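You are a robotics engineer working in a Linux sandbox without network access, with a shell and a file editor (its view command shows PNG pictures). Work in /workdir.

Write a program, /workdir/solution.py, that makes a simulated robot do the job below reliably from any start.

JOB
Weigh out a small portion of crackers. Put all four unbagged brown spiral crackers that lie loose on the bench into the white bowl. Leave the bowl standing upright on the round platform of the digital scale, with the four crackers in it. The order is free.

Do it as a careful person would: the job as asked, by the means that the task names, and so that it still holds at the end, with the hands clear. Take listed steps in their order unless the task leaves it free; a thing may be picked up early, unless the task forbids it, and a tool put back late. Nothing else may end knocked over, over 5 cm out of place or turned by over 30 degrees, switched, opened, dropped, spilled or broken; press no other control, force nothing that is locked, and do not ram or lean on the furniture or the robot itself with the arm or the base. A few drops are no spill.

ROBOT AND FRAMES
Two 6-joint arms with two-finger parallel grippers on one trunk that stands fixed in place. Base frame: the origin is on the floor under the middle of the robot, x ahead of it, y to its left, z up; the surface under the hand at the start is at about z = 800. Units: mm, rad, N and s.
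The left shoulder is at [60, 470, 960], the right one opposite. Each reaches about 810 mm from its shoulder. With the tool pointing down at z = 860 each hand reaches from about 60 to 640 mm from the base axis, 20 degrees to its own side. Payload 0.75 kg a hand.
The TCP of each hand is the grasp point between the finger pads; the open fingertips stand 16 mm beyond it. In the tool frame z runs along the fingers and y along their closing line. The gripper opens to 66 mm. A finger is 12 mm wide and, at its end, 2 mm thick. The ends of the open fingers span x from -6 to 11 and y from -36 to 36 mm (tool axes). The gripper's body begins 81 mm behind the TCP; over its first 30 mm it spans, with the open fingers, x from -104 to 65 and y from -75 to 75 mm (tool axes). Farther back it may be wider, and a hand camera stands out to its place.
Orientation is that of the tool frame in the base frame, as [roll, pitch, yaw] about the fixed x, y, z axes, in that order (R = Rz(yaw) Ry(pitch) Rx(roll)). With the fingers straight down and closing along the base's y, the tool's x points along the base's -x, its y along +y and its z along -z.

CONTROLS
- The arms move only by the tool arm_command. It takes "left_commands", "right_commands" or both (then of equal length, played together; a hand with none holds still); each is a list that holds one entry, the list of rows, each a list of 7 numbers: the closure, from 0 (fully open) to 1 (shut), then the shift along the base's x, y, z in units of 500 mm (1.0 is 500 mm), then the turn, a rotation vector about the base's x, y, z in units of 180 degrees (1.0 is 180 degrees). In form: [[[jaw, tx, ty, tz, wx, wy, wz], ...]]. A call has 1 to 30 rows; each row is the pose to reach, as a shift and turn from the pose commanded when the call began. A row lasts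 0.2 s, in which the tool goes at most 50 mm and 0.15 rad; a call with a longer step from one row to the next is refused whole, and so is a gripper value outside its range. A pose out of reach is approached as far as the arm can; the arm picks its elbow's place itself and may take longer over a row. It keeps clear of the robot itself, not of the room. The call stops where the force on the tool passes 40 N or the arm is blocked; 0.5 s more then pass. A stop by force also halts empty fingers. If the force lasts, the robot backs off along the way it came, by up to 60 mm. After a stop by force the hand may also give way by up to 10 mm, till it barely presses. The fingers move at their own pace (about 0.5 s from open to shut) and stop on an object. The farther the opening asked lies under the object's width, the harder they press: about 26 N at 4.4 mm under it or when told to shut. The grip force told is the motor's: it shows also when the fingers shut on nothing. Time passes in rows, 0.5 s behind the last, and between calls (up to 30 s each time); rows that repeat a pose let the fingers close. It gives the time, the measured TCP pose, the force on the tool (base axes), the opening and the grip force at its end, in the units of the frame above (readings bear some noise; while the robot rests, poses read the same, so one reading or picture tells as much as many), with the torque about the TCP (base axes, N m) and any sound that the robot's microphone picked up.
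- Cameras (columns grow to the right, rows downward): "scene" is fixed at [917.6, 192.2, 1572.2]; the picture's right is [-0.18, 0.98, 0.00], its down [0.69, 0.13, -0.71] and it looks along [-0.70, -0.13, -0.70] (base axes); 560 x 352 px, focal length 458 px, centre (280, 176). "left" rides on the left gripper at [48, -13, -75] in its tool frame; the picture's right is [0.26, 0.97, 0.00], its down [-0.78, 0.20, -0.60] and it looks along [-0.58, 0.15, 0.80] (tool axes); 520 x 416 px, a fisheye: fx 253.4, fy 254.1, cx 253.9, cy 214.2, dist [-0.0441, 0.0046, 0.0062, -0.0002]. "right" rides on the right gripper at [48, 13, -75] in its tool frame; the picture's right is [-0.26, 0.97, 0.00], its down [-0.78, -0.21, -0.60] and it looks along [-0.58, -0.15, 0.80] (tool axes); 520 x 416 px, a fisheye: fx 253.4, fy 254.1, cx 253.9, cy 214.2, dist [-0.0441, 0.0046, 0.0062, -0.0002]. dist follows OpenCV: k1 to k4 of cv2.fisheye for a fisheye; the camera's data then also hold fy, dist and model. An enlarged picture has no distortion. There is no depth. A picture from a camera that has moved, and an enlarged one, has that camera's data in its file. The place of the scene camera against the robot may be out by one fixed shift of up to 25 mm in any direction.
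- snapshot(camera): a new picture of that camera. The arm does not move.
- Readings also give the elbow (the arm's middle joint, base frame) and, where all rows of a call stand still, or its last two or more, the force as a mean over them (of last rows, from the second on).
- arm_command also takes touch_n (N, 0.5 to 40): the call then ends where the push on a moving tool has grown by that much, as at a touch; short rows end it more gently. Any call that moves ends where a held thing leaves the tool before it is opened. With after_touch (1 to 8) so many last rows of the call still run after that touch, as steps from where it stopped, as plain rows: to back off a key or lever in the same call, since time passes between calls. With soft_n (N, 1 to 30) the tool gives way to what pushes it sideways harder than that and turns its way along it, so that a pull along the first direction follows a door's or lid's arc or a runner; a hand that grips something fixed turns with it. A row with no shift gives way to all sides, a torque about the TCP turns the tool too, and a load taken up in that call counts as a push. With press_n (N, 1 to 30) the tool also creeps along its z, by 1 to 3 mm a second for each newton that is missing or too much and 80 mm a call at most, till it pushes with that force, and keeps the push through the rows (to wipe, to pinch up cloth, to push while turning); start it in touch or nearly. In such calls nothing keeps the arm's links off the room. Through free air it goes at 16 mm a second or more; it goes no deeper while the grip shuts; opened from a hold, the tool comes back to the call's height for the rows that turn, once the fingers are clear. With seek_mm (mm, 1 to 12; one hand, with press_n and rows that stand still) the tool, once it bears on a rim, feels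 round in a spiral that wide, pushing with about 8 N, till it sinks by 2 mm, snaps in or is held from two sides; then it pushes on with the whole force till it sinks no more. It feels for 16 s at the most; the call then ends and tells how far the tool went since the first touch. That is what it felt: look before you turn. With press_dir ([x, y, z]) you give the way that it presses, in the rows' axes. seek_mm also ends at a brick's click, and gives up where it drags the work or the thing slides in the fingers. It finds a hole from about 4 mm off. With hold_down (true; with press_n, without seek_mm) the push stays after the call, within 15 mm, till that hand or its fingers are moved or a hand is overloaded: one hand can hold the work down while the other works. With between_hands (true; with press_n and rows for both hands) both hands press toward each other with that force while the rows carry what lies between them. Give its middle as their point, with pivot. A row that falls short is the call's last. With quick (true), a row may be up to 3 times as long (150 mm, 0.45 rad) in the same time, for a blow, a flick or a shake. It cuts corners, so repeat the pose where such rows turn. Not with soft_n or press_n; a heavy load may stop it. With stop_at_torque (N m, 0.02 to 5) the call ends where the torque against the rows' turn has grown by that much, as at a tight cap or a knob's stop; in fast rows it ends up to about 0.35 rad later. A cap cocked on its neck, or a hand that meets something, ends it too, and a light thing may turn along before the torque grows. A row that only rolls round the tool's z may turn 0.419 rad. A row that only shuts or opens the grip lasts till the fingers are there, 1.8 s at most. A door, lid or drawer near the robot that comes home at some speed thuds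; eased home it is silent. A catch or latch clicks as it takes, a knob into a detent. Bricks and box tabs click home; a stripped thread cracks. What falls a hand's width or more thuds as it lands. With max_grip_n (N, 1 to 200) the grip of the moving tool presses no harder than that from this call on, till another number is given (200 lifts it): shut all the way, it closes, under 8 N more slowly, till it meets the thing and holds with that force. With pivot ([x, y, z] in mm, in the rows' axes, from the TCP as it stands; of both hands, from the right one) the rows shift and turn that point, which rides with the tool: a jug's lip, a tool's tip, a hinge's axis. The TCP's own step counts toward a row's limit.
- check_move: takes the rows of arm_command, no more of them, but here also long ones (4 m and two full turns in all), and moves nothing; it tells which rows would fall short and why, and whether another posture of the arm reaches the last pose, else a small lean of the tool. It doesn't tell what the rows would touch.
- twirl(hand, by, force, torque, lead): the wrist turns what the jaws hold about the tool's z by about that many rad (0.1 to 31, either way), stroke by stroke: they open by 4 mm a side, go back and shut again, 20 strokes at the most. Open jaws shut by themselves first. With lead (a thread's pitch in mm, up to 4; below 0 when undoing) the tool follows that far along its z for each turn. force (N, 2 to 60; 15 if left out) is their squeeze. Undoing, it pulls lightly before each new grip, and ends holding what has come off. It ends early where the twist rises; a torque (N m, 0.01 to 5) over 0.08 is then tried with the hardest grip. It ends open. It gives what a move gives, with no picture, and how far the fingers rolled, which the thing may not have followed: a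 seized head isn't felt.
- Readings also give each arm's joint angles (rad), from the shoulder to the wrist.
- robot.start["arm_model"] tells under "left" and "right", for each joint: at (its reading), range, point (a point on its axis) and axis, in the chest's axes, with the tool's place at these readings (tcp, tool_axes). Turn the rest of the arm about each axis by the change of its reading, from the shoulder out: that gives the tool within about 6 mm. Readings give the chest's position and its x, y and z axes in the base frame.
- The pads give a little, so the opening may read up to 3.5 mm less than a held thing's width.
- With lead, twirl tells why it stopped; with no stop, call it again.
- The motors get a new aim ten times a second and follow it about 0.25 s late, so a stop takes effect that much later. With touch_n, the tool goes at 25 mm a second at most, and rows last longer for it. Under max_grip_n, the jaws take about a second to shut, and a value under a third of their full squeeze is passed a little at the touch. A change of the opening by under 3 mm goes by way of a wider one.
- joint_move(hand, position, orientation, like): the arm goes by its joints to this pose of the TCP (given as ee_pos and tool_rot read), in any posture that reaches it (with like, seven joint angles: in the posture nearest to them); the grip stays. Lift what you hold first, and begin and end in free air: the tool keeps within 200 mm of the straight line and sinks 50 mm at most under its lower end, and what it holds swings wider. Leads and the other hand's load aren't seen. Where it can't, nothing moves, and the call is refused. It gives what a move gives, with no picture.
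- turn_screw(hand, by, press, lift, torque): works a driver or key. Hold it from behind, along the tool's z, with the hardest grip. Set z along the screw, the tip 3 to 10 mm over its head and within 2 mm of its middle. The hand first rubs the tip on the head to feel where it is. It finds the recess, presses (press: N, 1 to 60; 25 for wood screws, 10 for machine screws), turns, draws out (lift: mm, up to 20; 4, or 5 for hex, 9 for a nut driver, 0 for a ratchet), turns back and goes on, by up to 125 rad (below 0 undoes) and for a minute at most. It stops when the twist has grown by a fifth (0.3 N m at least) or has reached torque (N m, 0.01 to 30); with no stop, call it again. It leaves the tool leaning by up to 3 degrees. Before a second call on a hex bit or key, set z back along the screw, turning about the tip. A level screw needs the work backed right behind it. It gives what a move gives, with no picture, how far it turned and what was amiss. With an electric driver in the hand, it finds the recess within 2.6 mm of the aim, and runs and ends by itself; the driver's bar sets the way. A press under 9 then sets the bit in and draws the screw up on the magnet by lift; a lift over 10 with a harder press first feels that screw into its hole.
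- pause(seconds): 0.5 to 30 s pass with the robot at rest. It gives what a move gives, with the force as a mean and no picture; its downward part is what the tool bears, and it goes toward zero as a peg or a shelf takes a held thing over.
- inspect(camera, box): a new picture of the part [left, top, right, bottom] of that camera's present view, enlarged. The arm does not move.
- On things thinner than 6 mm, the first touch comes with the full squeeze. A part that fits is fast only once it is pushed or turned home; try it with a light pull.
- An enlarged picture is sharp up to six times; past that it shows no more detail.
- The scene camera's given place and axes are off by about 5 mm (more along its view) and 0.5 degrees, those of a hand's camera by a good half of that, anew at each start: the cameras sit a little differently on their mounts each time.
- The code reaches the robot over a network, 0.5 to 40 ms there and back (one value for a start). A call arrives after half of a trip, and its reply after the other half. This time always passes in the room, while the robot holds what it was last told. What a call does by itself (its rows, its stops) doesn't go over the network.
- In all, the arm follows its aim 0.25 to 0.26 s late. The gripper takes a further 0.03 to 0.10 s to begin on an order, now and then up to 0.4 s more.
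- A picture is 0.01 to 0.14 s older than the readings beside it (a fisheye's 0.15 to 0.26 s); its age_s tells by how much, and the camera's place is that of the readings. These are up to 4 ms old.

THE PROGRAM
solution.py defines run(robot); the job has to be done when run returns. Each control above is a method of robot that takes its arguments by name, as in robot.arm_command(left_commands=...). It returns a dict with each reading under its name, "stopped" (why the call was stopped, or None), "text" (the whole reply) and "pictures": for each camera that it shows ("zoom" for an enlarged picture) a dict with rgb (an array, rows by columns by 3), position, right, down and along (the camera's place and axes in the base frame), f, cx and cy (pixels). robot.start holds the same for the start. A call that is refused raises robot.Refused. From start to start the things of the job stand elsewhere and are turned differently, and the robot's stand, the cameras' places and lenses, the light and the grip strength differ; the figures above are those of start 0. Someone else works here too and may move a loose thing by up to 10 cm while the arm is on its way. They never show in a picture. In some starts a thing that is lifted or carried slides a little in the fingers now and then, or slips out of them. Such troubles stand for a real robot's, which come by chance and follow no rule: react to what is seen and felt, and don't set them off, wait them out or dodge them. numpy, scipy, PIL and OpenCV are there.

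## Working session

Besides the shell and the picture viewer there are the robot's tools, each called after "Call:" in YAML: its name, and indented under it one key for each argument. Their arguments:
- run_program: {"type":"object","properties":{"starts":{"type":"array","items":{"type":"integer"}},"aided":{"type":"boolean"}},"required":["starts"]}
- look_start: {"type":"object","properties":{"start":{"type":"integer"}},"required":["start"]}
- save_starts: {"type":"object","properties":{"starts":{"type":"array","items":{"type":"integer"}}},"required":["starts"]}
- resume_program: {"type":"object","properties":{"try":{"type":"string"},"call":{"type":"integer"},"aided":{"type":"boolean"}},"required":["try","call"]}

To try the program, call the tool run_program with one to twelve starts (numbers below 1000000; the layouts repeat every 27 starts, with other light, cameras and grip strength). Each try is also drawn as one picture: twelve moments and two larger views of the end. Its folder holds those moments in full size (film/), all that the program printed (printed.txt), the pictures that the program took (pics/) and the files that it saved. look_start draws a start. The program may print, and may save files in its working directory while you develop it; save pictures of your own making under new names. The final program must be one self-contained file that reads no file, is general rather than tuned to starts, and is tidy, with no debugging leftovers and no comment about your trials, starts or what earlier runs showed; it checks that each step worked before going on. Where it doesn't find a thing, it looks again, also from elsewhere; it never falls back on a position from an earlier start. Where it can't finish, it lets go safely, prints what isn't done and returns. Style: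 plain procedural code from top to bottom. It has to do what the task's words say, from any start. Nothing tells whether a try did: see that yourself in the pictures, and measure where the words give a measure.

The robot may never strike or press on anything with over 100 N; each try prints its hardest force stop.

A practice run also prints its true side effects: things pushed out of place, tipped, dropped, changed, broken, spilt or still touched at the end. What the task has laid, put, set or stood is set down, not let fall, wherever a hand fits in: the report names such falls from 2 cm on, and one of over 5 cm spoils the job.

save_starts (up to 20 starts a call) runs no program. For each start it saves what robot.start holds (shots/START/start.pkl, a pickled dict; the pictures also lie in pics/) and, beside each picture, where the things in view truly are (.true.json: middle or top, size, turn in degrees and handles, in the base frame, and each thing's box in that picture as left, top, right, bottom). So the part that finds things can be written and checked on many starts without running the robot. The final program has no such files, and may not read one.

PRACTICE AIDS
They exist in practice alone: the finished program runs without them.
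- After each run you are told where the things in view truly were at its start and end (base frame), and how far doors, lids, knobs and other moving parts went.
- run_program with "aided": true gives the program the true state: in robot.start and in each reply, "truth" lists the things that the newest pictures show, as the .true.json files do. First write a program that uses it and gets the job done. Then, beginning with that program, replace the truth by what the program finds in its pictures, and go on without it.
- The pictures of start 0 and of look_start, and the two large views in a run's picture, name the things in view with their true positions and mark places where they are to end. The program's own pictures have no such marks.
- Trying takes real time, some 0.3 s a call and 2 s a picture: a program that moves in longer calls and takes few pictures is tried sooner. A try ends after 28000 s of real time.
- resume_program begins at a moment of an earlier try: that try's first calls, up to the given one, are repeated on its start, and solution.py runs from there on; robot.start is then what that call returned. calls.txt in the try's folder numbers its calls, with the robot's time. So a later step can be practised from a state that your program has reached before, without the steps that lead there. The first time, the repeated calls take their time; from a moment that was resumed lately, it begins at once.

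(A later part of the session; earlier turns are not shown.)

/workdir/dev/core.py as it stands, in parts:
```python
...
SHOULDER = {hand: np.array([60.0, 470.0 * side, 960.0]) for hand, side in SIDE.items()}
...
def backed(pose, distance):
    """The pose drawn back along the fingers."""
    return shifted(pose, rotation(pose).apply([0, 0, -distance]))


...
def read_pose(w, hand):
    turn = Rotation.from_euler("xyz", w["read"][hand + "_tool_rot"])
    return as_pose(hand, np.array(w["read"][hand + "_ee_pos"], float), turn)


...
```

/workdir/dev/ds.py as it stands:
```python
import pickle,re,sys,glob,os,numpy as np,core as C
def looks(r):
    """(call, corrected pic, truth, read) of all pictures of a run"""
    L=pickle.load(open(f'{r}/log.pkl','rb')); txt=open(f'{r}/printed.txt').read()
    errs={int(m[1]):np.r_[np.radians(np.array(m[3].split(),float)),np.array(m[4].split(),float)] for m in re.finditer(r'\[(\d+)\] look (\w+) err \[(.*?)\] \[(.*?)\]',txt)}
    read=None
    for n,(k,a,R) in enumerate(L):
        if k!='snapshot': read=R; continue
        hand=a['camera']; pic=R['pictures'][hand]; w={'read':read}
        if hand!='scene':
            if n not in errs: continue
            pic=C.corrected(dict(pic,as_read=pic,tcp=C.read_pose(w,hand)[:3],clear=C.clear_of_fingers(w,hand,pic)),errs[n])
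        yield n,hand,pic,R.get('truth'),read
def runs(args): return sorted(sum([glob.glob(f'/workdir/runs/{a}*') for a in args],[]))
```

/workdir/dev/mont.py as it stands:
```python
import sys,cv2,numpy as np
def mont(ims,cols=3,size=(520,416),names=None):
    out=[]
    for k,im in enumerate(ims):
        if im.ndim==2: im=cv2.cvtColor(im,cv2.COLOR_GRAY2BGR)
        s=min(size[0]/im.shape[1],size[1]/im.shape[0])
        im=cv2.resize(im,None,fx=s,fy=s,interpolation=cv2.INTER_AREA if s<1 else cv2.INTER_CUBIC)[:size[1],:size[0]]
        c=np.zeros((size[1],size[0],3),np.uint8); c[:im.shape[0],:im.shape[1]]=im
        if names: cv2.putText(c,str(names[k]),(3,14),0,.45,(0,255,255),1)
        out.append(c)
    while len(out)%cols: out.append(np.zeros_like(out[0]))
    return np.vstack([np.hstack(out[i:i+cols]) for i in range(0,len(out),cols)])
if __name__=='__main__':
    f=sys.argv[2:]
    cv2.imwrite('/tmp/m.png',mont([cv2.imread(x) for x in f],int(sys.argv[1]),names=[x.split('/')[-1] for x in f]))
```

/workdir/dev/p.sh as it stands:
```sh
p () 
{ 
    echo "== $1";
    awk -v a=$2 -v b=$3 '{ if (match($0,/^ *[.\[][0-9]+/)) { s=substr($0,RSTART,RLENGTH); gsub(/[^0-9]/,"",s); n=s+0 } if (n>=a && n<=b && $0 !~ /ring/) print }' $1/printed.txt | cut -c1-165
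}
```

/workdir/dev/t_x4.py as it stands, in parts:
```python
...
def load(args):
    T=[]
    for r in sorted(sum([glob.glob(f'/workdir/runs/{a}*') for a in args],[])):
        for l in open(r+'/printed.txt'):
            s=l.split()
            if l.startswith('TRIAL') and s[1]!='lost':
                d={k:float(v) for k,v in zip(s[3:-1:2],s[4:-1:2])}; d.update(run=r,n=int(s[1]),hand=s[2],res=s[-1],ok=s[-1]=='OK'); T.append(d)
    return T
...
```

```bash
cd /workdir/runs; . ../dev/p.sh; p 019_start19 278 298; p 019_start19 160 178
```

```text
== 019_start19
    .278 l true [418.  341.7 818. ] [  2.6   0.4 -77.2] lag [-3.7  2.   1.6] [-0.5  1.7 -0.2] F [-2.4  0.4  4.4] gap 49.3 1.3
    .279 l true [417.9 341.7 818.1] [  2.7   0.4 -77.1] lag [-4.6  2.3 -0.7] [-0.3  2.  -0.1] F [ 1.2 -0.4  0.1] gap 49.0 1.1
    .280 l true [418.3 341.6 818. ] [  2.6   0.1 -76.8] lag [-4.2  2.1 -0.8] [-0.3  1.7  0.2] F [ 5.4 -1.9  1.1] gap 35.7 2.7
    .281 l true [418.3 341.5 818. ] [  2.6   0.1 -76.8] lag [-4.2  2.1 -0.8] [-0.3  1.7  0.2] F [ 6.6 -2.1  1. ] gap 35.7 2.7
    .282 l true [418.2 341.4 818. ] [  2.6   0.1 -77. ] lag [-5.2  2.3 -3.3] [-0.2  2.1  0. ] F [ 8.8 -2.9 -0.7] gap 35.7 2.4
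    .283 l true [418.1 341.  818.2] [  2.5   0.2 -76.8] lag [-5.8  2.1 -4.5] [-0.3  2.3  0.2] F [ 2.5 -1.3 -4.5] gap 35.7 2.3
    .284 l true [415.  343.2 831. ] [  3.    1.1 -76.8] lag [ -9.1   3.9 -11.5] [0.1 3.3 0.1] F [ -2.3   0.4 -10.5] gap 35.7 1.8
    .285 l true [417.5 341.5 838. ] [  2.4   0.2 -76.8] lag [ -9.6   4.5 -11.2] [0.  3.3 0.1] F [ 0.4 -1.3 -7.8] gap 35.7 2.4
[285 t=383.4] lay_in_bowl left
   release left [525.4 169.5 878.7] [  0.    0.  -61.5] 0.2
    .286 l true [423.4 340.7 929.9] [  2.7  -0.3 -75.9] lag [ -4.2   2.5 -11.5] [-0.1  2.9  0.2] F [ -1.2   0.4 -10.6] gap 35.7 2.0
    .287 l true [528.9 168.9 939.9] [  0.2  -2.6 -60.7] lag [-0.1  3.2 -1.2] [-0.5  1.1 -0. ] F [-25.6  17.9  -6.3] gap 35.7 2.4
      TRUTH [('spiral', [532, 181, 924], 5)]
  [288] look left err [ 2.8 -0.1 -1.8] [-5.7  0.5  1. ] links 138 7
    .289 l true [526.1 164.8 911.9] [  0.1   0.  -61.6] lag [-2.8  0.3  0.6] [-0.5  1.1 -0. ] F [-16.5   9.2  -1.5] gap 35.7 2.2
    .290 l true [529.8 166.7 898.3] [ -0.2  -0.4 -61.8] lag [-1.9 -0.4  4.1] [-0.6  0.7 -0.2] F [ 4.8 -4.1  7. ] gap 35.7 1.7
    .291 l true [528.2 167.8 878.6] [ -0.3   0.1 -61.7] lag [-2.6 -0.2  3.9] [-1.   0.7 -0.3] F [ 5.3 -4.   5.6] gap 35.7 2.0
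[291 t=392.4] let_go left 10
    .292 l true [528.3 168.7 876.3] [ -0.1   0.2 -61.4] lag [-2.5  0.7  1.6] [-0.7  0.8  0. ] F [-9.2  5.3  1.9] gap 45.6 0.1
    .293 l true [527.4 168.7 975.6] [ -0.3   1.2 -60.5] lag [-1.7  0.  -0.5] [-0.3  1.  -0.2] F [-29.9  17.   -8.4] gap 45.6 0.0
    .294 l true [527.3 168.2 975.3] [ -0.6   1.5 -60.6] lag [-1.8 -0.5 -0.7] [-0.6  1.3 -0.2] F [ 1.8 -1.9  4. ] gap 65.6 0.0
[294 t=397.7] check_bowl left
Setback: stopped in row 5 (left hand): the force on the tool passed its limit at 40 N (the readings are from after the stop); the commanded pose is now the measured 
[295 t=399.2] recover
Setback: stopped in row 5 (left hand): the force on the tool passed its limit at 40 N (the readings are from after the stop); the commanded pose is now the measured 
    .297 l true [ 258.5  424.6 1087.1] [  0.3   0.8 -11.3] lag [ 5.3 -0.3  7.2] [ 0.3 -0.6  0.3] F [11.3 -5.3  5.8] gap 65.6 0.1
Done: the bowl stands on the scale with the four crackers in it.
cpu 31
                                                                                                                                                                     
== 019_start19
    .160 r true [ 352.6 -245.5  817.5] [-1.9  2.3 31.5] lag [ 0.6 -0.3  7. ] [-0.5 -0.9  0.1] F [ 1.5  0.2 10.7] gap 53.4 0.1
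    .161 r true [ 352.6 -245.4  817.4] [-1.7  2.3 31.5] lag [ 0.6 -0.3  8.4] [-0.4 -0.9  0.1] F [ 1.  -0.2 13.9] gap 53.0 0.0
   touch [-0.5 -0.2  1.4] [-0.2 -0.1 -0.2]
    .162 r true [ 352.6 -245.5  817.4] [-1.7  2.3 31.5] lag [ 0.6 -0.3  8.4] [-0.4 -0.9  0.1] F [ 0.7 -0.4 14. ] gap 53.0 0.0
    .163 r true [ 352.6 -245.5  817.6] [-1.8  2.2 31.6] lag [-1.8 -2.1  1.1] [-1.2 -0.1  0.2] F [5.8 3.4 5.3] gap 53.4 0.0
    .164 r true [ 352.7 -245.3  817.5] [-1.5  2.2 31.8] lag [-2.5 -2.7 -1.9] [-1.2  0.3  0.4] F [10.3  6.9  1.8] gap 53.4 0.1
    .165 r true [ 352.1 -244.5  817.8] [-1.4  2.1 31.5] lag [-3.1 -1.8 -1.6] [-1.   0.1  0.1] F [ 5.8  5.5 -0.8] gap 43.9 3.2
    .166 r true [ 352.1 -244.5  817.9] [-1.4  2.1 31.5] lag [-3.1 -1.8 -1.5] [-1.   0.1  0.1] F [ 4.2  4.2 -1.2] gap 43.9 2.0
    .167 r true [ 352.1 -244.5  818. ] [-1.4  2.1 31.5] lag [-3.4 -2.  -2.4] [-1.1  0.2  0.1] F [ 1.1  1.9 -2.2] gap 43.5 2.3
    .168 r true [ 349.3 -246.6  829.8] [-2.1  2.9 31.6] lag [ -6.   -4.2 -10.1] [-1.8  1.   0.2] F [ 2.6  2.4 -9.8] gap 30.6 0.0
    .169 r true [ 352.2 -244.2  837.8] [-1.4  2.1 31.6] lag [-5.9 -4.  -9.6] [-1.8  1.   0.3] F [-1.7 -0.9 -9.5] gap 15.0 0.1
Setback: the cracker isn't held across its width
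[169 t=222.8] recover
[169 t=222.8] let_go right 22
    .170 r true [ 352.9 -243.6  838.2] [-1.4  1.9 31.7] lag [-5.2 -3.4 -9.2] [-1.8  0.9  0.4] F [ 3.6  3.5 -7.2] gap 37.1 0.0
    .171 r true [ 352.7 -244.6  925.3] [-3.9  3.3 32.1] lag [ -2.7  -3.5 -12.6] [-1.8  1.4  0.1] F [  0.2  -1.3 -10. ] gap 37.1 0.0
    .172 r true [ 353.  -244.2  926.4] [-3.7  3.1 32. ] lag [ -2.4  -3.1 -11.5] [-1.6  1.3 -0. ] F [ 2.2  0.7 -8.1] gap 66.0 0.0
    .173 r true [ 349.6 -243.3 1002.9] [-2.1  1.6 94.3] lag [ -1.7   0.3 -12.2] [-0.9  1.5 -0. ] F [-0.5  0.3 -9.6] gap 66.0 0.0
      TRUTH [('spiral', [354, -255, 803], 0)]
  [174] look right err [0.3 0.8 0.8] [-8.7  3.9  2.2] links 137 5
   things bowl [408.4   7.3 800. ] plat [524.  176.5 836. ] loose [ 351.1 -246.7  802.5] [416.  347.1 802.5] [1735]
   option [ 351.1 -246.7  802.5] [408.4   7.3 800. ] 5.1 right
   option [ 351.1 -246.7  802.5] [524.  176.5 836. ] inf left
   option [ 351.1 -246.7  802.5] [408.4   7.3 800. ] 5.1 right
[174 t=231.1] fetch_cracker right [ 351.1 -246.7  802.5]
    .175 r true [ 352.1 -247.7  962.3] [ 0.7 -0.3 94.8] lag [ 0.5 -0.9  4. ] [ 0.5 -0.2  0.2] F [3.9 5.  4.3] gap 66.0 0.0
  [176] look right err [0.8 0.8 0.8] [-7.   3.6  1.7] links 173 5
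   things bowl [408.2   6.9 800. ] plat [524.  176.5 836. ] loose [ 350.8 -246.7  802.5] [416.  347.1 802.5] [1748]
   cracker (array([ 350.8, -246.7,  802.5]), 1748)
   grasp [ 356.3 -246.8  816.1] [-0.7  2.8 14.6] 1.7 53
[176 t=233.4] pick_cracker right [ 350.8 -246.7  802.5] [ 356.3 -246.8  816.    -0.     0.1    0.2] 53.23
    .177 r true [ 358.7 -248.4  900.4] [ 0.3  2.7 16.3] lag [-0.7  0.   5.2] [-0.7 -0.9  0.5] F [-0.1 -0.6  4.4] gap 66.0 0.2
    .178 r true [ 360.9 -247.3  872. ] [ 0.2  3.1 14.2] lag [ 0.8 -0.4  6.1] [-0.5 -0.7  0.2] F [2.9 0.9 6.9] gap 53.0 0.0
```

```bash
cd /workdir/runs; grep -v '^    \.' 019_start3/printed.txt | grep -v 'look \|ring\|touch' | cut -c1-200
```

```text
[0 t=0.0] survey
      TRUTH [('spiral', [440, -279, 802], 0), ('weighi', [330, -148, 828], 0), ('spiral', [274, -313, 803], 0), ('spiral', [404, -429, 803], 0), ('spiral', [387, 264, 803], 0)]
   things bowl [ 307.8 -134.   800. ] plat [458.1  36.4 836. ] loose [ 246.7 -299.5  802.5] [363.8 285.2 802.5] [ 379.3 -420.5  802.5] [ 417.5 -267.3  802.5] [1493, 1628, 1743, 1669]
   jar [ 459.4 -620.6  972. ]
   edge 220.0
   things bowl [ 307.3 -134.5  800. ] plat [458.3  36.6 836. ] loose [ 246.7 -299.5  802.5] [363.8 285.2 802.5] [ 379.3 -420.5  802.5] [ 417.5 -267.3  802.5] [1493, 1628, 1743, 1669]
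   things bowl [ 307.3 -134.5  800. ] plat [458.3  36.6 836. ] loose [362.9 258.2 802.5] [ 246.7 -299.5  802.5] [ 379.3 -420.5  802.5] [ 417.5 -267.3  802.5] [1470]
   things bowl [ 307.3 -134.5  800. ] plat [458.3  36.6 836. ] loose [363.5 258.4 802.5] [ 246.7 -299.5  802.5] [ 379.3 -420.5  802.5] [ 417.5 -267.3  802.5] [1564]
   things bowl [ 307.3 -134.5  800. ] plat [458.3  36.6 836. ] loose [362.9 258.  802.5] [ 246.7 -299.5  802.5] [ 379.3 -420.5  802.5] [ 417.5 -267.3  802.5] [1616]
   things bowl [ 307.3 -134.5  800. ] plat [458.3  36.6 836. ] loose [362.9 258.  802.5] [ 246.7 -299.5  802.5] [ 379.3 -420.5  802.5] [ 417.5 -267.3  802.5] []
   things bowl [ 342.9 -151.   800. ] plat [458.3  36.6 836. ] loose [ 281.9 -311.3  802.5] [418.6 260.1 802.5] [ 451.4 -286.7  802.5] [362.9 258.  802.5] [ 379.3 -420.5  802.5] [1400, 1783, 1550]
   things bowl [ 344.4 -151.3  800. ] plat [458.3  36.6 836. ] loose [ 408.3 -436.9  802.5] [ 451.1 -286.2  802.5] [ 281.9 -311.3  802.5] [418.6 260.1 802.5] [362.9 258.  802.5] [1682, 1603]
   things bowl [ 344.1 -153.6  800. ] plat [502.8  11.  836. ] loose [ 408.2 -436.5  802.5] [ 451.  -286.3  802.5] [ 281.9 -311.3  802.5] [418.6 260.1 802.5] [362.9 258.  802.5] [1685, 1651]
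   things bowl [ 344.1 -153.6  800. ] plat [502.8  11.  836. ] loose [ 281.9 -312.5  802.5] [ 408.2 -436.5  802.5] [ 451.  -286.3  802.5] [418.6 260.1 802.5] [362.9 258.  802.5] [1478, 1644]
   option [ 451.  -286.3  802.5] [ 344.1 -153.6  800. ] 3.0 right
   option [ 451.  -286.3  802.5] [502.8  11.  836. ] 12.0 right
   option [ 451.  -286.3  802.5] [ 344.1 -153.6  800. ] 3.0 right
[17 t=17.7] fetch_cracker right [ 451.  -286.3  802.5]
   things bowl [ 343.5 -152.1  800. ] plat [502.8  11.  836. ] loose [ 405.8 -435.   802.5] [ 448.9 -285.5  802.5] [ 281.9 -312.5  802.5] [418.6 260.1 802.5] [362.9 258.  802.5] [1744, 1657]
   cracker (array([ 448.9, -285.5,  802.5]), 1657)
   grasp [ 451.9 -289.9  816.1] [  2.2   1.9 -49.1] 0.5 50
[19 t=23.4] pick_cracker right [ 448.9 -285.6  802.5] [ 451.9 -289.9  816.     0.     0.    -0.9] 50.15
   cracker (array([ 447.6, -284.1,  802.5]), 1682)
   cracker (array([ 447.9, -283.2,  802.5]), 1795)
[40 t=50.5] lay_in_bowl right
   release right [ 344.7 -151.7  828.7] [-1.5  4.3 19.6] 0.4
      TRUTH [('spiral', [336, -150, 895], 2)]
[47 t=60.9] let_go right 10
[50 t=65.9] check_bowl right
      TRUTH [('spiral', [321, -151, 806], 0)]
   things bowl [ 341.3 -146.8  800. ] plat [505.5  17.3 836. ] loose [ 405.8 -435.   802.5] [ 281.9 -312.5  802.5] [418.6 260.1 802.5] [362.9 258.  802.5] []
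   brown 1528
   option [ 281.9 -312.5  802.5] [ 341.3 -146.8  800. ] 4.3 right
   option [ 281.9 -312.5  802.5] [505.5  17.3 836. ] 17.1 right
   option [ 281.9 -312.5  802.5] [ 341.3 -146.8  800. ] 4.3 right
[52 t=67.9] fetch_cracker right [ 281.9 -312.5  802.5]
   things bowl [ 346.7 -147.3  800. ] plat [505.5  17.3 836. ] loose [ 281.2 -310.   802.5] [ 405.8 -435.   802.5] [418.6 260.1 802.5] [362.9 258.  802.5] [1535]
   cracker (array([ 281.2, -310. ,  802.5]), 1535)
   grasp [ 287.7 -313.7  816.1] [  1.    2.7 -21.4] 2.1 47
[54 t=71.1] pick_cracker right [ 281.2 -310.   802.5] [ 287.7 -313.6  816.     0.     0.1   -0.4] 46.76
   cracker (array([ 281.4, -310. ,  802.5]), 1638)
   cracker (array([ 282. , -310.4,  802.5]), 1649)
Setback: stopped in row 3 (right hand): the held thing left the tool; the commanded pose is now the measured one
[74 t=96.6] recover
[74 t=96.6] let_go right 22
      TRUTH [('spiral', [268, -312, 803], 0)]
   things bowl [ 344.1 -150.   800. ] plat [505.5  17.3 836. ] loose [ 406.9 -435.   802.5] [418.6 260.1 802.5] [362.9 258.  802.5] [1708]
   option [ 406.9 -435.   802.5] [ 344.1 -150.   800. ] 5.3 right
   option [ 406.9 -435.   802.5] [505.5  17.3 836. ] 17.6 right
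   option [ 406.9 -435.   802.5] [ 344.1 -150.   800. ] 5.3 right
[80 t=107.4] fetch_cracker right [ 406.9 -435.   802.5]
   things bowl [ 344.1 -150.   800. ] plat [505.5  17.3 836. ] loose [ 407.7 -435.7  802.5] [418.6 260.1 802.5] [362.9 258.  802.5] [1729]
   cracker (array([ 407.7, -435.7,  802.5]), 1729)
   grasp [ 409.1 -427.7  816.1] [-5.6  1.  80.1] 1.6 54
[82 t=110.9] pick_cracker right [ 407.7 -435.7  802.5] [ 409.1 -427.7  816.1   -0.1    0.     1.4] 54.46
   cracker (array([ 406.5, -435.2,  802.5]), 1808)
   cracker (array([ 406.5, -435. ,  802.5]), 1793)
[105 t=138.2] lay_in_bowl right
   release right [ 344.4 -148.7  828.7] [-4.5  1.  77.1] 0.7
      TRUTH [('spiral', [344, -148, 892], 1)]
[113 t=149.3] let_go right 10
[116 t=154.1] check_bowl right
      TRUTH [('spiral', [331, -153, 811], 3)]
   things bowl [ 343.2 -149.9  800. ] plat [505.5  17.3 836. ] loose [418.6 260.1 802.5] [362.9 258.  802.5] []
   brown 2224
   option [362.9 258.  802.5] [ 343.2 -149.9  800. ] 16.6 left
   option [362.9 258.  802.5] [505.5  17.3 836. ] 7.1 left
   option [418.6 260.1 802.5] [ 343.2 -149.9  800. ] 16.7 left
   option [418.6 260.1 802.5] [505.5  17.3 836. ] 6.8 left
   things bowl [ 343.2 -149.9  800. ] plat [504.2  15.2 836. ] loose [422.9 264.5 802.5] [362.9 258.  802.5] [1614]
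[120 t=159.6] take_bowl right [504.2  15.2 836. ]
[120 t=159.6] check_bowl right
   things bowl [ 344.3 -149.1  800. ] plat [504.2  15.2 836. ] loose [422.9 264.5 802.5] [362.9 258.  802.5] []
   brown 2192
   carry right [ 323.3 -211.2  850.7] [ 10.9  -3.7 -18.6] [482.3 -46.5 886.7] [ 10.8  -3.8 -19.6] 1.1
      TRUTH [('spiral', [319, -156, 806], 0), ('weighi', [327, -152, 828], 0), ('spiral', [329, -156, 811], 3)]
[134 t=180.1] set_down right [484.5 -42.6 884.5   0.2  -0.1  -0.3] 904.49
[150 t=202.1] let_go right 22
[153 t=207.1] check_bowl right
      TRUTH [('spiral', [480, 22, 842], 0), ('weighi', [489, 26, 864], 0), ('spiral', [490, 22, 847], 3)]
   things bowl [508.9  15.9 836. ] plat [504.2  15.2 836. ] loose [424.9 243.4 802.5] [362.9 258.  802.5] [1385]
   brown 2052
   option [424.9 243.4 802.5] [508.9  15.9 836. ] 7.4 left
   option [424.9 243.4 802.5] [508.9  15.9 836. ] 7.4 left
[156 t=213.4] fetch_cracker left [424.9 243.4 802.5]
   things bowl [508.9  15.9 836. ] plat [504.2  15.2 836. ] loose [365.  259.  802.5] [1631]
   cracker None
Setback: the cracker isn't where it was last seen
[160 t=222.2] recover
   things bowl [472.7  29.4 836. ] plat [504.2  15.2 836. ] loose [366.7 257.4 802.5] [1637]
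   option [366.7 257.4 802.5] [472.7  29.4 836. ] 4.7 left
   option [366.7 257.4 802.5] [472.7  29.4 836. ] 4.7 left
[163 t=228.3] fetch_cracker left [366.7 257.4 802.5]
   things bowl [472.7  29.4 836. ] plat [504.2  15.2 836. ] loose [368.5 256.7 802.5] [1631]
   cracker (array([368.5, 256.7, 802.5]), 1631)
   grasp [369.8 257.  816.1] [ 0.   2.9 -0.3] 0.4 50
[165 t=230.5] pick_cracker left [368.6 256.7 802.5] [369.9 257.  816.    0.    0.1  -0. ] 50.01
   cracker (array([370. , 257. , 802.5]), 1614)
   cracker (array([371.6, 257.8, 802.5]), 1653)
[187 t=259.2] lay_in_bowl left
   release left [470.3  30.2 873.5] [ -2.9  -8.7 -18.2] 1.3
      TRUTH [('spiral', [477, 39, 932], 12)]
      TRUTH [('spiral', [463, 51, 951], 9)]
[197 t=277.2] let_go left 10
[200 t=282.2] check_bowl left
      TRUTH [('spiral', [490, 22, 847], 0), ('spiral', [482, 27, 853], 12)]
   things bowl [476.6  25.9 836. ] plat [504.2  15.2 836. ] loose []
   brown 2208
[202 t=286.2] survey
   things bowl [466.4  43.6 836. ] plat [504.2  15.2 836. ] loose [ 239.8 -298.1  802.5] [1525]
   jar [ 465.  -613.6  972. ]
   edge 238.0
   things bowl [466.4  43.6 836. ] plat [504.2  15.2 836. ] loose [ 239.8 -298.1  802.5] [1525]
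   things bowl [466.4  43.6 836. ] plat [504.2  15.2 836. ] loose [ 239.8 -298.1  802.5] []
   things bowl [488.7  27.5 836. ] plat [504.2  15.2 836. ] loose [ 239.8 -298.1  802.5] []
   things bowl [488.7  27.5 836. ] plat [504.2  15.2 836. ] loose [ 239.8 -298.1  802.5] []
   things bowl [488.7  27.5 836. ] plat [504.2  15.2 836. ] loose [ 239.8 -298.1  802.5] []
   things bowl [488.7  27.5 836. ] plat [504.2  15.2 836. ] loose [ 239.8 -298.1  802.5] []
   things bowl [486.6  27.8 836. ] plat [504.2  15.2 836. ] loose [ 272.2 -313.8  802.5] [1391]
   things bowl [488.6  27.7 836. ] plat [504.2  15.2 836. ] loose [ 272.2 -313.8  802.5] []
   things bowl [488.6  27.7 836. ] plat [504.2  15.2 836. ] loose [ 272.2 -313.8  802.5] []
   things bowl [488.6  27.7 836. ] plat [504.2  15.2 836. ] loose [ 266.3 -309.   802.5] [1443]
   things bowl [488.6  27.7 836. ] plat [504.2  15.2 836. ] loose [ 266.3 -309.   802.5] []
   things bowl [488.6  27.7 836. ] plat [504.2  15.2 836. ] loose [ 266.3 -309.   802.5] []
   things bowl [488.6  27.7 836. ] plat [504.2  15.2 836. ] loose [ 266.3 -309.   802.5] []
   things bowl [488.6  27.7 836. ] plat [504.2  15.2 836. ] loose [ 263.4 -307.1  802.5] [1772]
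   things bowl [488.6  27.7 836. ] plat [504.2  15.2 836. ] loose [ 263.4 -307.1  802.5] []
   things bowl [488.4  27.6 836. ] plat [504.2  15.2 836. ] loose [ 267.  -308.9  802.5] [1406]
   things bowl [488.4  27.6 836. ] plat [504.2  15.2 836. ] loose [ 265.3 -308.   802.5] [1308]
   option [ 265.3 -308.   802.5] [488.4  27.6 836. ] 14.0 right
   option [ 265.3 -308.   802.5] [488.4  27.6 836. ] 14.0 right
   option [ 265.3 -308.   802.5] [ 345.3 -160.   800. ] 6.4 right
   option [ 265.3 -308.   802.5] [ 385.3 -160.   800. ] 6.6 right
   option [ 265.3 -308.   802.5] [ 345.3 -120.   800. ] 6.7 right
   option [ 265.3 -308.   802.5] [345.3 160.  800. ] 20.0 right
[236 t=342.5] take_bowl right [ 385.3 -160.   800. ]
[236 t=342.5] check_bowl right
   things bowl [484.1  25.8 836. ] plat [504.2  15.2 836. ] loose [ 265.3 -308.   802.5] []
   brown 2800
   carry right [464.3 -36.6 886.7] [ 10.9  -3.5 -17.6] [ 359.2 -220.1  850.7] [ 10.5  -4.6 -23.5] 1.1
      TRUTH [('spiral', [478, 18, 842], 0), ('weighi', [486, 20, 864], 0), ('spiral', [488, 18, 847], 0), ('spiral', [480, 23, 852], 12)]
[249 t=364.7] set_down right [ 365.6 -208.6  846.6    0.2   -0.1   -0.4] 904.59
[265 t=387.3] let_go right 22
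[268 t=392.4] check_bowl right
      TRUTH [('spiral', [389, -156, 806], 0), ('weighi', [396, -155, 828], 0), ('spiral', [398, -157, 811], 0), ('spiral', [391, -150, 817], 12)]
   things bowl [ 394.  -152.9  800. ] plat [478.5  20.1 836. ] loose [ 266.4 -309.2  802.5] [1479]
   brown 2428
   option [ 266.4 -309.2  802.5] [ 394.  -152.9  800. ] 6.8 right
   option [ 266.4 -309.2  802.5] [478.5  20.1 836. ] 12.4 right
   option [ 266.4 -309.2  802.5] [ 394.  -152.9  800. ] 6.8 right
[270 t=394.0] fetch_cracker right [ 266.4 -309.2  802.5]
   things bowl [ 394.  -152.9  800. ] plat [478.5  20.1 836. ] loose [ 268.3 -310.1  802.5] [1500]
   cracker (array([ 268.3, -310.1,  802.5]), 1500)
   grasp [ 273.4 -311.9  816.1] [ 0.4  2.8 -8.3] 8.3 46
   slide [ 271.9 -307.4  821. ] [-0.   0.  37.5] 4.4 [59.5 -7.8  0. ]
[272 t=398.0] slide_cracker right [ 268.3 -310.1  802.5] [ 271.9 -307.4  821.    -0.     0.     0.7] [59.5 -7.8  0. ]
   cracker None
   cracker None
[287 t=421.2] let_go right 0
      TRUTH [('spiral', [330, -320, 803], 0)]
   things bowl [ 389.5 -153.5  800. ] plat [478.5  20.1 836. ] loose [ 328.4 -316.5  802.5] [1489]
   option [ 328.4 -316.5  802.5] [ 389.5 -153.5  800. ] 2.2 right
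   option [ 328.4 -316.5  802.5] [478.5  20.1 836. ] 7.8 right
   option [ 328.4 -316.5  802.5] [ 389.5 -153.5  800. ] 2.2 right
[292 t=429.3] fetch_cracker right [ 328.4 -316.6  802.5]
   things bowl [ 389.  -154.1  800. ] plat [478.5  20.1 836. ] loose [ 328.2 -316.6  802.5] [1486]
   cracker (array([ 328.2, -316.6,  802.5]), 1486)
   grasp [ 335.2 -319.   816.1] [  0.5   2.8 -10.3] 0.1 46
[294 t=431.6] pick_cracker right [ 328.2 -316.6  802.5] [ 335.2 -319.   816.     0.     0.1   -0.2] 46.05
   cracker (array([ 328.1, -316.4,  802.5]), 1609)
   cracker (array([ 328.6, -316.4,  802.5]), 1633)
[315 t=457.8] lay_in_bowl right
   release right [ 390.2 -153.8  837.7] [-1.2  4.4 15.2] 0.2
      TRUTH [('spiral', [391, -161, 889], 2)]
[321 t=466.3] let_go right 10
[324 t=471.3] check_bowl right
      TRUTH [('spiral', [380, -159, 820], 15), ('spiral', [390, -150, 817], 12)]
   things bowl [ 393.  -154.5  800. ] plat [479.1  20.2 836. ] loose []
   brown 2892
[326 t=473.3] survey
   things bowl [ 371.9 -140.   800. ] plat [458.3  37.2 836. ] loose []
   jar [ 465.6 -614.4  972. ]
   edge 238.0
   things bowl [ 371.4 -140.5  800. ] plat [458.4  37.4 836. ] loose []
   things bowl [ 371.4 -140.5  800. ] plat [458.4  37.4 836. ] loose []
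   things bowl [ 371.4 -140.5  800. ] plat [458.4  37.4 836. ] loose []
   things bowl [ 371.4 -140.5  800. ] plat [458.4  37.4 836. ] loose []
   things bowl [ 371.4 -140.5  800. ] plat [458.4  37.4 836. ] loose []
   things bowl [ 371.4 -140.5  800. ] plat [458.4  37.4 836. ] loose []
   things bowl [ 397.  -154.6  800. ] plat [458.4  37.4 836. ] loose []
   things bowl [ 398.4 -155.1  800. ] plat [458.4  37.4 836. ] loose []
   things bowl [ 398.4 -155.1  800. ] plat [458.4  37.4 836. ] loose []
   things bowl [ 392.1 -153.6  800. ] plat [458.4  37.4 836. ] loose []
   things bowl [ 393.6 -152.2  800. ] plat [458.4  37.4 836. ] loose []
   things bowl [ 392.9 -154.6  800. ] plat [458.4  37.4 836. ] loose []
   things bowl [ 392.9 -154.6  800. ] plat [458.4  37.4 836. ] loose []
   things bowl [ 392.9 -154.6  800. ] plat [458.4  37.4 836. ] loose []
   things bowl [ 392.6 -153.   800. ] plat [458.4  37.4 836. ] loose []
   things bowl [ 392.1 -153.6  800. ] plat [481.   21.8 836. ] loose []
   things bowl [ 392.1 -153.6  800. ] plat [481.   21.8 836. ] loose []
   things bowl [ 393.6 -152.1  800. ] plat [479.4  20.3 836. ] loose []
[362 t=539.2] take_bowl right [479.4  20.3 836. ]
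[362 t=539.2] check_bowl right
   things bowl [ 394.2 -153.3  800. ] plat [479.4  20.3 836. ] loose []
   brown 2840
   carry right [ 332.9 -176.3  850.7] [  4.  -10.7 110.5] [420.8  -9.  886.7] [  5.1 -10.3 116.5] 1.1
      TRUTH [('spiral', [400, -179, 807], 1), ('weighi', [397, -168, 829], 1), ('spiral', [386, -165, 815], 20), ('spiral', [414, -175, 812], 5), ('spiral', [418, -162, 817], 13)]
[376 t=560.0] set_down right [421.4  -0.1 885.    0.1  -0.2   2. ] 905.0
[394 t=583.9] let_go right 22
[397 t=588.9] check_bowl right
      TRUTH [('spiral', [492, 3, 842], 0), ('weighi', [488, 14, 864], 0), ('spiral', [475, 17, 850], 21), ('spiral', [505, 8, 847], 7), ('spiral', [507, 23, 851], 14)]
   things bowl [484.2  14.7 836. ] plat [479.4  20.3 836. ] loose []
   brown 4872
Not done: only 3 of the 4 crackers are known to be in the bowl.
cpu 62
                                                                                                                                                                                                        
```

```bash
cd /workdir/dev; ls ../runs | tr '\n' ' '; cat t_fp.py; cat > t_reach.py <<'E'
import pickle,glob,numpy as np,core as c
rows=[]
for r in sorted(glob.glob('/workdir/runs/019*'))+sorted(glob.glob('/workdir/runs/01[0-2]*')):
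    try: L=pickle.load(open(r+'/log.pkl','rb'))
    except: continue
    for i,(k,a,R) in enumerate(L):
        if k!='arm_command': continue
        h='left' if 'left_commands' in a else 'right'
        p=c.read_pose({'read':R},h); d=np.linalg.norm(c.backed(p,200)[:3]-c.SHOULDER[h])
        rows.append((d,np.linalg.norm(R[h+'_wrist_force'][:2]),R[h+'_joint angles'][3]))
        if R['stopped'] and 'force' in R['stopped']: print(r,i,d,R[h+'_joint angles'],p)
rows=np.array(rows)
for lo in list(range(400,560,40))+list(range(560,610,5)):
    s=rows[(rows[:,0]>=lo)&(rows[:,0]<lo+(40 if lo<560 else 5))]
    if len(s): print(lo,len(s),np.round(np.percentile(s[:,1],[50,90,100]),1),np.round(np.median(s[:,2]),2))
E
python3 t_reach.py
```

```text
003_start0 004_start0 004_start1 004_start12 004_start2 005_start0 006_start0 007_start0 008_start0 009_start0 010_start0 010_start1 010_start2 010_start3 011_start0 011_start2 011_start4 011_start5 011_start6 011_start7 012_start2 012_start4 012_start5 012_start6 013_start2 013_start4 013_start6 014_start2 015_start2 016_start12 016_start13 016_start20 016_start21 016_start24 016_start3 017_start12 017_start13 017_start20 017_start21 017_start24 017_start4 018_start13 018_start14 018_start20 018_start21 018_start24 018_start4 019_start14 019_start19 019_start22 019_start26 019_start3 019_start5 019_start6 019_start7 from ds import *
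import cv2
from mont import mont
from multiprocessing import Pool
def crop(pic,p):
    c,s,_=C.top_view(pic,802.5,0.8,(p[:2]-60,p[:2]+60)); return np.clip(c*200*(0.6+0.4*s[...,None]),0,255).astype(np.uint8)[...,::-1].copy()
def f(r):
    fp=[];fn=[];tp=[]
    for n,hand,pic,T,read in looks(r):
        if T is None: continue
        eye=pic['position']
        cr=[np.array(t['centre']) for t in T if t['name']=='spiral cracker']
        bowl=[np.array(t['centre']) for t in T if t['name']=='weighing bowl']
        F=C.find_crackers(pic); name=r.split('/')[-1].replace('start','')+':'+str(n)
        for c in F:
            d=np.linalg.norm(c['middle']-eye)
            if all(C.apart(C.at_level(eye,t,802.5),c['middle'])>40 for t in cr): fp.append((name+' '+str(c['middle'][:2].astype(int)),crop(pic,c['middle']),c.get('dbg'),d))
            else: tp.append((name,c.get('dbg'),d))
        for t in cr:
            if t[2]<805 and t[2]>790 and (hand=='scene' or C.apart(t,eye)<0.7*(eye[2]-800)) and all(C.apart(t,c['middle'])>40 for c in F) and C.top_view(pic,802.5,2.,(t[:2]-30,t[:2]+30))[1].all(): fn.append((name,crop(pic,t)))
    return fp,fn,tp
if __name__=='__main__':
    R=Pool(2).map(f,runs(sys.argv[1:])); fp,fn,tp=(sum([r[k] for r in R],[]) for k in range(3))
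    print('fp',len(fp),'fn',len(fn),'tp',len(tp)); pickle.dump((fp,fn,tp),open('/tmp/fp.pkl','wb'))
    print([x[0] for x in fp][:60])
    A=fp[:40]+fn[:20]
    if A: cv2.imwrite('/tmp/m.png',mont([x[1] for x in A],10,(150,150),[x[0].split(' ')[0]+('' if ' ' in x[0] else ' FN') for x in A]))
/workdir/runs/019_start19 295 595.2941200646738 [0.546, 0.843, 0.0, 0.567, 0.061, 1.738, -0.258] [ 5.30800000e+02  1.69600000e+02  9.63500000e+02 -4.81933822e-02
  3.64494701e-02 -8.13890708e-01]
/workdir/runs/019_start19 296 594.0791990319814 [0.564, 0.834, 0.0, 0.593, 0.037, 1.726, -0.433] [ 5.26900000e+02  1.66200000e+02  9.60300000e+02 -2.50394021e-02
  2.97894082e-02 -1.00068915e+00]
/workdir/runs/010_start0 33 401.2544421213688 [0.937, 0.394, 0.0, 1.89, 0.044, 0.866, 1.016] [ 2.88800000e+02 -1.47300000e+02  8.18400000e+02  1.41085550e-02
  3.16561566e-02 -1.08767450e-01]
/workdir/runs/010_start2 32 391.1679326977658 [0.833, 0.372, 0.0, 1.936, 0.075, 0.899, -1.508] [ 3.03600000e+02 -1.85000000e+02  8.17700000e+02 -5.53797856e-03
  8.50763048e-02  2.29235113e+00]
/workdir/runs/010_start2 52 391.0831662117731 [0.84, 0.372, 0.0, 1.936, 0.063, 0.899, 1.279] [ 3.02800000e+02 -1.85300000e+02  8.17400000e+02 -1.55531768e-02
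  7.92674425e-02 -4.81998118e-01]
400 587 [ 2.6  9.7 18.6] 1.78
440 820 [ 4.3 17.1 22.5] 1.6
480 514 [ 4.  17.5 24.7] 1.38
520 523 [10.5 22.7 31. ] 1.16
560 100 [10.4 27.7 31.5] 0.96
565 143 [11.  29.  33.3] 0.91
570 145 [10.3 27.3 32.2] 0.86
575 158 [12.3 29.1 34.6] 0.81
580 160 [10.5 30.9 35.2] 0.75
585 150 [15.7 30.3 35.8] 0.68
590 96 [12.6 30.7 36.1] 0.62
595 15 [14.6 34.4 36.1] 0.54
605 4 [ 8.8 15.9 17.6] 0.29
```

```bash
cd /workdir/dev; cat ds.py; cat > t_reach2.py <<'E'
import pickle,glob,numpy as np,core as c
from scipy.spatial.transform import Rotation as Ro
np.set_printoptions(suppress=True,precision=2,linewidth=200)
rows=[]
for r in sorted(glob.glob('/workdir/runs/019*'))+sorted(glob.glob('/workdir/runs/01[1-2]*')):
    L=pickle.load(open(r+'/log.pkl','rb'))
    aim={h:(np.array(L[0][2][h+'_ee_pos']),Ro.from_euler('xyz',L[0][2][h+'_tool_rot'])) for h in c.SIDE}
    mx={'left':0,'right':0}
    for i,(k,a,R) in enumerate(L):
        if k!='arm_command': continue
        h='left' if 'left_commands' in a else 'right'
        A=np.array(a[h+'_commands'][0]); P=np.vstack([aim[h][0],aim[h][0]+500*A[:,1:4]]); Q=Ro.from_rotvec(np.vstack([np.zeros(3),A[:,4:]*np.pi]))*aim[h][1]
        d=np.linalg.norm(P+Q.apply([0,0,-200])-c.SHOULDER[h],axis=1); e=2*np.arccos(np.minimum(d/606,1))
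        aim[h]=(P[-1],Q[-1])
        mx[h]=max(mx[h],np.linalg.norm(R[h+'_wrist_force']))
        if R['stopped']:
            aim[h]=(np.array(R[h+'_ee_pos']),Ro.from_euler('xyz',R[h+'_tool_rot']))
            if 'force' in R['stopped']: print(r,i,d,np.diff(e),P[[0,-1]],R['text'][:400])
        else:
            for dd,de in zip(d[1:],np.diff(e)): rows.append((dd,-de))
    print(r,mx)
rows=np.array(rows)
for lo in range(500,610,10):
    s=rows[(rows[:,0]>=lo)&(rows[:,0]<lo+10)&(rows[:,1]>0.002)]
    if len(s): print(lo,len(s),np.percentile(s[:,1],[50,90,100]))
E
python3 t_reach2.py
```

```text
import pickle,re,sys,glob,os,numpy as np,core as C
def looks(r):
    """(call, corrected pic, truth, read) of all pictures of a run"""
    L=pickle.load(open(f'{r}/log.pkl','rb')); txt=open(f'{r}/printed.txt').read()
    errs={int(m[1]):np.r_[np.radians(np.array(m[3].split(),float)),np.array(m[4].split(),float)] for m in re.finditer(r'\[(\d+)\] look (\w+) err \[(.*?)\] \[(.*?)\]',txt)}
    read=None
    for n,(k,a,R) in enumerate(L):
        if k!='snapshot': read=R; continue
        hand=a['camera']; pic=R['pictures'][hand]; w={'read':read}
        if hand!='scene':
            if n not in errs: continue
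            pic=C.corrected(dict(pic,as_read=pic,tcp=C.read_pose(w,hand)[:3],clear=C.clear_of_fingers(w,hand,pic)),errs[n])
        yield n,hand,pic,R.get('truth'),read
def runs(args): return sorted(sum([glob.glob(f'/workdir/runs/{a}*') for a in args],[]))
/workdir/runs/019_start14 {'left': np.float64(32.52983246191102), 'right': np.float64(30.752073100849643)}
/workdir/runs/019_start19 295 [598.06 597.42 596.72 595.92 594.99 593.94 592.78 591.56 590.33 589.15 588.07 587.12 586.3  585.63 585.08 584.62 584.21 584.21] [0.01 0.01 0.01 0.02 0.02 0.02 0.02 0.02 0.02 0.02 0.01 0.01 0.01 0.01 0.01 0.01 0.  ] [[ 534.73  168.27  975.7 ]
 [ 518.21  177.79 1030.73]] time_s: 399.2
left_ee_pos: [530.8, 169.6, 963.5]
left_tool_rot: [-3.082, 0.01, 2.328]
left_wrist_force: [-7.0, 4.1, -0.4]
left_ft_torque: [0.07, 0.27, 0.01]
left_finger_gap: 65.6
left_finger_force: 0.1
left_joint angles: [0.546, 0.843, 0.0, 0.567, 0.061, 1.738, -0.258]
left_elbow: [285.0, 333.1, 1114.9]
right_ee_pos: [259.3, -421.5, 1082.2]
right_tool_rot: [-3.14, 0.003, -2.948]
right_wrist_force:
/workdir/runs/019_start19 296 [595.29 594.73 594.06 593.26 592.41 591.66 591.12 590.77 590.57 590.46 590.46] [0.01 0.01 0.01 0.01 0.01 0.01 0.01 0.   0.   0.  ] [[ 530.8   169.6   963.5 ]
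 [ 511.62  159.74 1014.55]] time_s: 400.7
left_ee_pos: [526.9, 166.2, 960.3]
left_tool_rot: [-3.103, 0.005, 2.141]
left_wrist_force: [-16.5, 10.4, -5.4]
left_ft_torque: [0.02, -0.15, -0.02]
left_finger_gap: 65.6
left_finger_force: 0.1
left_joint angles: [0.564, 0.834, 0.0, 0.593, 0.037, 1.726, -0.433]
left_elbow: [281.7, 329.9, 1117.0]
right_ee_pos: [259.3, -421.5, 1082.2]
right_tool_rot: [-3.14, 0.003, -2.948]
right_wrist_f
/workdir/runs/019_start19 {'left': np.float64(35.4057904868681), 'right': np.float64(36.07353600633018)}
/workdir/runs/019_start22 {'left': np.float64(33.64654514210932), 'right': np.float64(34.185523251809386)}
/workdir/runs/019_start26 {'left': np.float64(33.22739833330319), 'right': np.float64(33.55786048007232)}
/workdir/runs/019_start3 {'left': np.float64(33.435011589649555), 'right': np.float64(34.26514263796373)}
/workdir/runs/019_start5 {'left': np.float64(34.49637662132068), 'right': np.float64(28.898615883810077)}
/workdir/runs/019_start6 {'left': np.float64(29.272171084495938), 'right': np.float64(34.975134024046284)}
/workdir/runs/019_start7 {'left': np.float64(34.36713546398652), 'right': np.float64(25.153329799452003)}
/workdir/runs/011_start0 {'left': np.float64(26.155114222652514), 'right': np.float64(31.51967639427791)}
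/workdir/runs/011_start2 {'left': np.float64(30.978218154051405), 'right': np.float64(35.09187940250564)}
/workdir/runs/011_start4 {'left': np.float64(32.13518321092942), 'right': np.float64(26.92972335543015)}
/workdir/runs/011_start5 {'left': np.float64(31.400796168250256), 'right': np.float64(29.1415510911825)}
/workdir/runs/011_start6 {'left': np.float64(35.35236908610228), 'right': np.float64(32.54627474842551)}
/workdir/runs/011_start7 {'left': np.float64(36.16877106012865), 'right': np.float64(26.96812933816508)}
/workdir/runs/012_start2 {'left': np.float64(19.248636315334135), 'right': np.float64(20.43868880334548)}
/workdir/runs/012_start4 {'left': np.float64(20.413720875920685), 'right': np.float64(22.62476519215172)}
/workdir/runs/012_start5 {'left': np.float64(26.395075298244556), 'right': np.float64(20.839145855816643)}
/workdir/runs/012_start6 {'left': np.float64(19.60688654529321), 'right': np.float64(23.580500418778225)}
500 216 [0.04 0.11 0.15]
510 267 [0.03 0.11 0.24]
520 252 [0.04 0.11 0.18]
530 209 [0.06 0.11 0.23]
540 190 [0.04 0.13 0.19]
550 259 [0.02 0.1  0.19]
560 368 [0.02 0.09 0.3 ]
570 446 [0.02 0.07 0.3 ]
580 302 [0.02 0.06 0.25]
590 100 [0.02 0.09 0.27]
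600 4 [0.1  0.11 0.12]
```

```bash
cd /workdir/dev; cat t_plan.py; cat common.py; nproc
```

```text
import sys,time; sys.path.insert(0,'.')
from common import *
import core as C
from multiprocessing import Pool
def world(s):
    T=truth(s); st=load(s)
    w={'read':st,'missed':[],'in_bowl':1,'loose':[],'jar':None}
    w['aim']={h:C.read_pose(w,h) for h in C.SIDE}
    g=np.mgrid[-29:30,-22:23].reshape(2,-1).T; g=g[(g[:,0]/28)**2+(g[:,1]/21)**2<1]
    for t in T:
        c=np.array(t['centre'],float)
        if t['name']=='spiral cracker':
            a=np.radians(t.get('turn',t.get('yaw',0))); R=np.array([[np.cos(a),-np.sin(a)],[np.sin(a),np.cos(a)]])
            p=np.c_[g@R.T+c[:2],np.full(len(g),802.5)]; w['loose'].append({'middle':p.mean(0),'points':p})
        if t['name']=='weighing bowl': w['bowl']=np.r_[c[:2],800.]
        if t['name']=='round scale platform': w['platform']=np.r_[c[:2],836.]
        if t['name']=='digital scale': sc=c
        if t['name']=='bucket lid': w['jar']=c
    w['edge']=w['platform'][0]-240
    w['panel']=np.arctan2(*(sc-w['platform'])[1::-1])
    return w
def f(s):
    w=world(s); t=time.process_time()
    o=[]
    for c in w['loose']:
        a=C.hand_for_cracker(w,c); b=C.hand_for_cracker(dict(w,bowl=w['platform']),c)
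        o.append(f"{c['middle'][:2].astype(int)} {a[1][0]}{a[0]:.1f}/{b[1][0]}{b[0]:.1f}"+(f" S{sl[2][:2].astype(int)}" if (sl:=C.plan_slide(w,min(a,b)[1],c))[0]<C.plan_grasp(w,min(a,b)[1],c)[0] else ''))
    b=C.hand_for_bowl(w,w['platform'])
    return f"{s} bowl {w['bowl'][:2]} {b[1][0]}{b[0]:.1f} | "+'  '.join(o)+f" {time.process_time()-t:.1f}s"
if __name__=='__main__':
    print(truth(0)[0])
    for r in Pool(2).map(f,range(27)): print(r)
import pickle, json, numpy as np, cv2
def load(s):
    return pickle.load(open(f'/workdir/shots/{s}/start.pkl','rb'))
def truth(s):
    out=[];seen=set()
    for c in ('scene','right','left'):
        for t in json.load(open(f'/workdir/shots/{s}/pics/000_{c}.true.json'))['things']:
            k=(t['name'],tuple(t['centre']))
            if k not in seen: seen.add(k); out.append(t)
    return out
2
```

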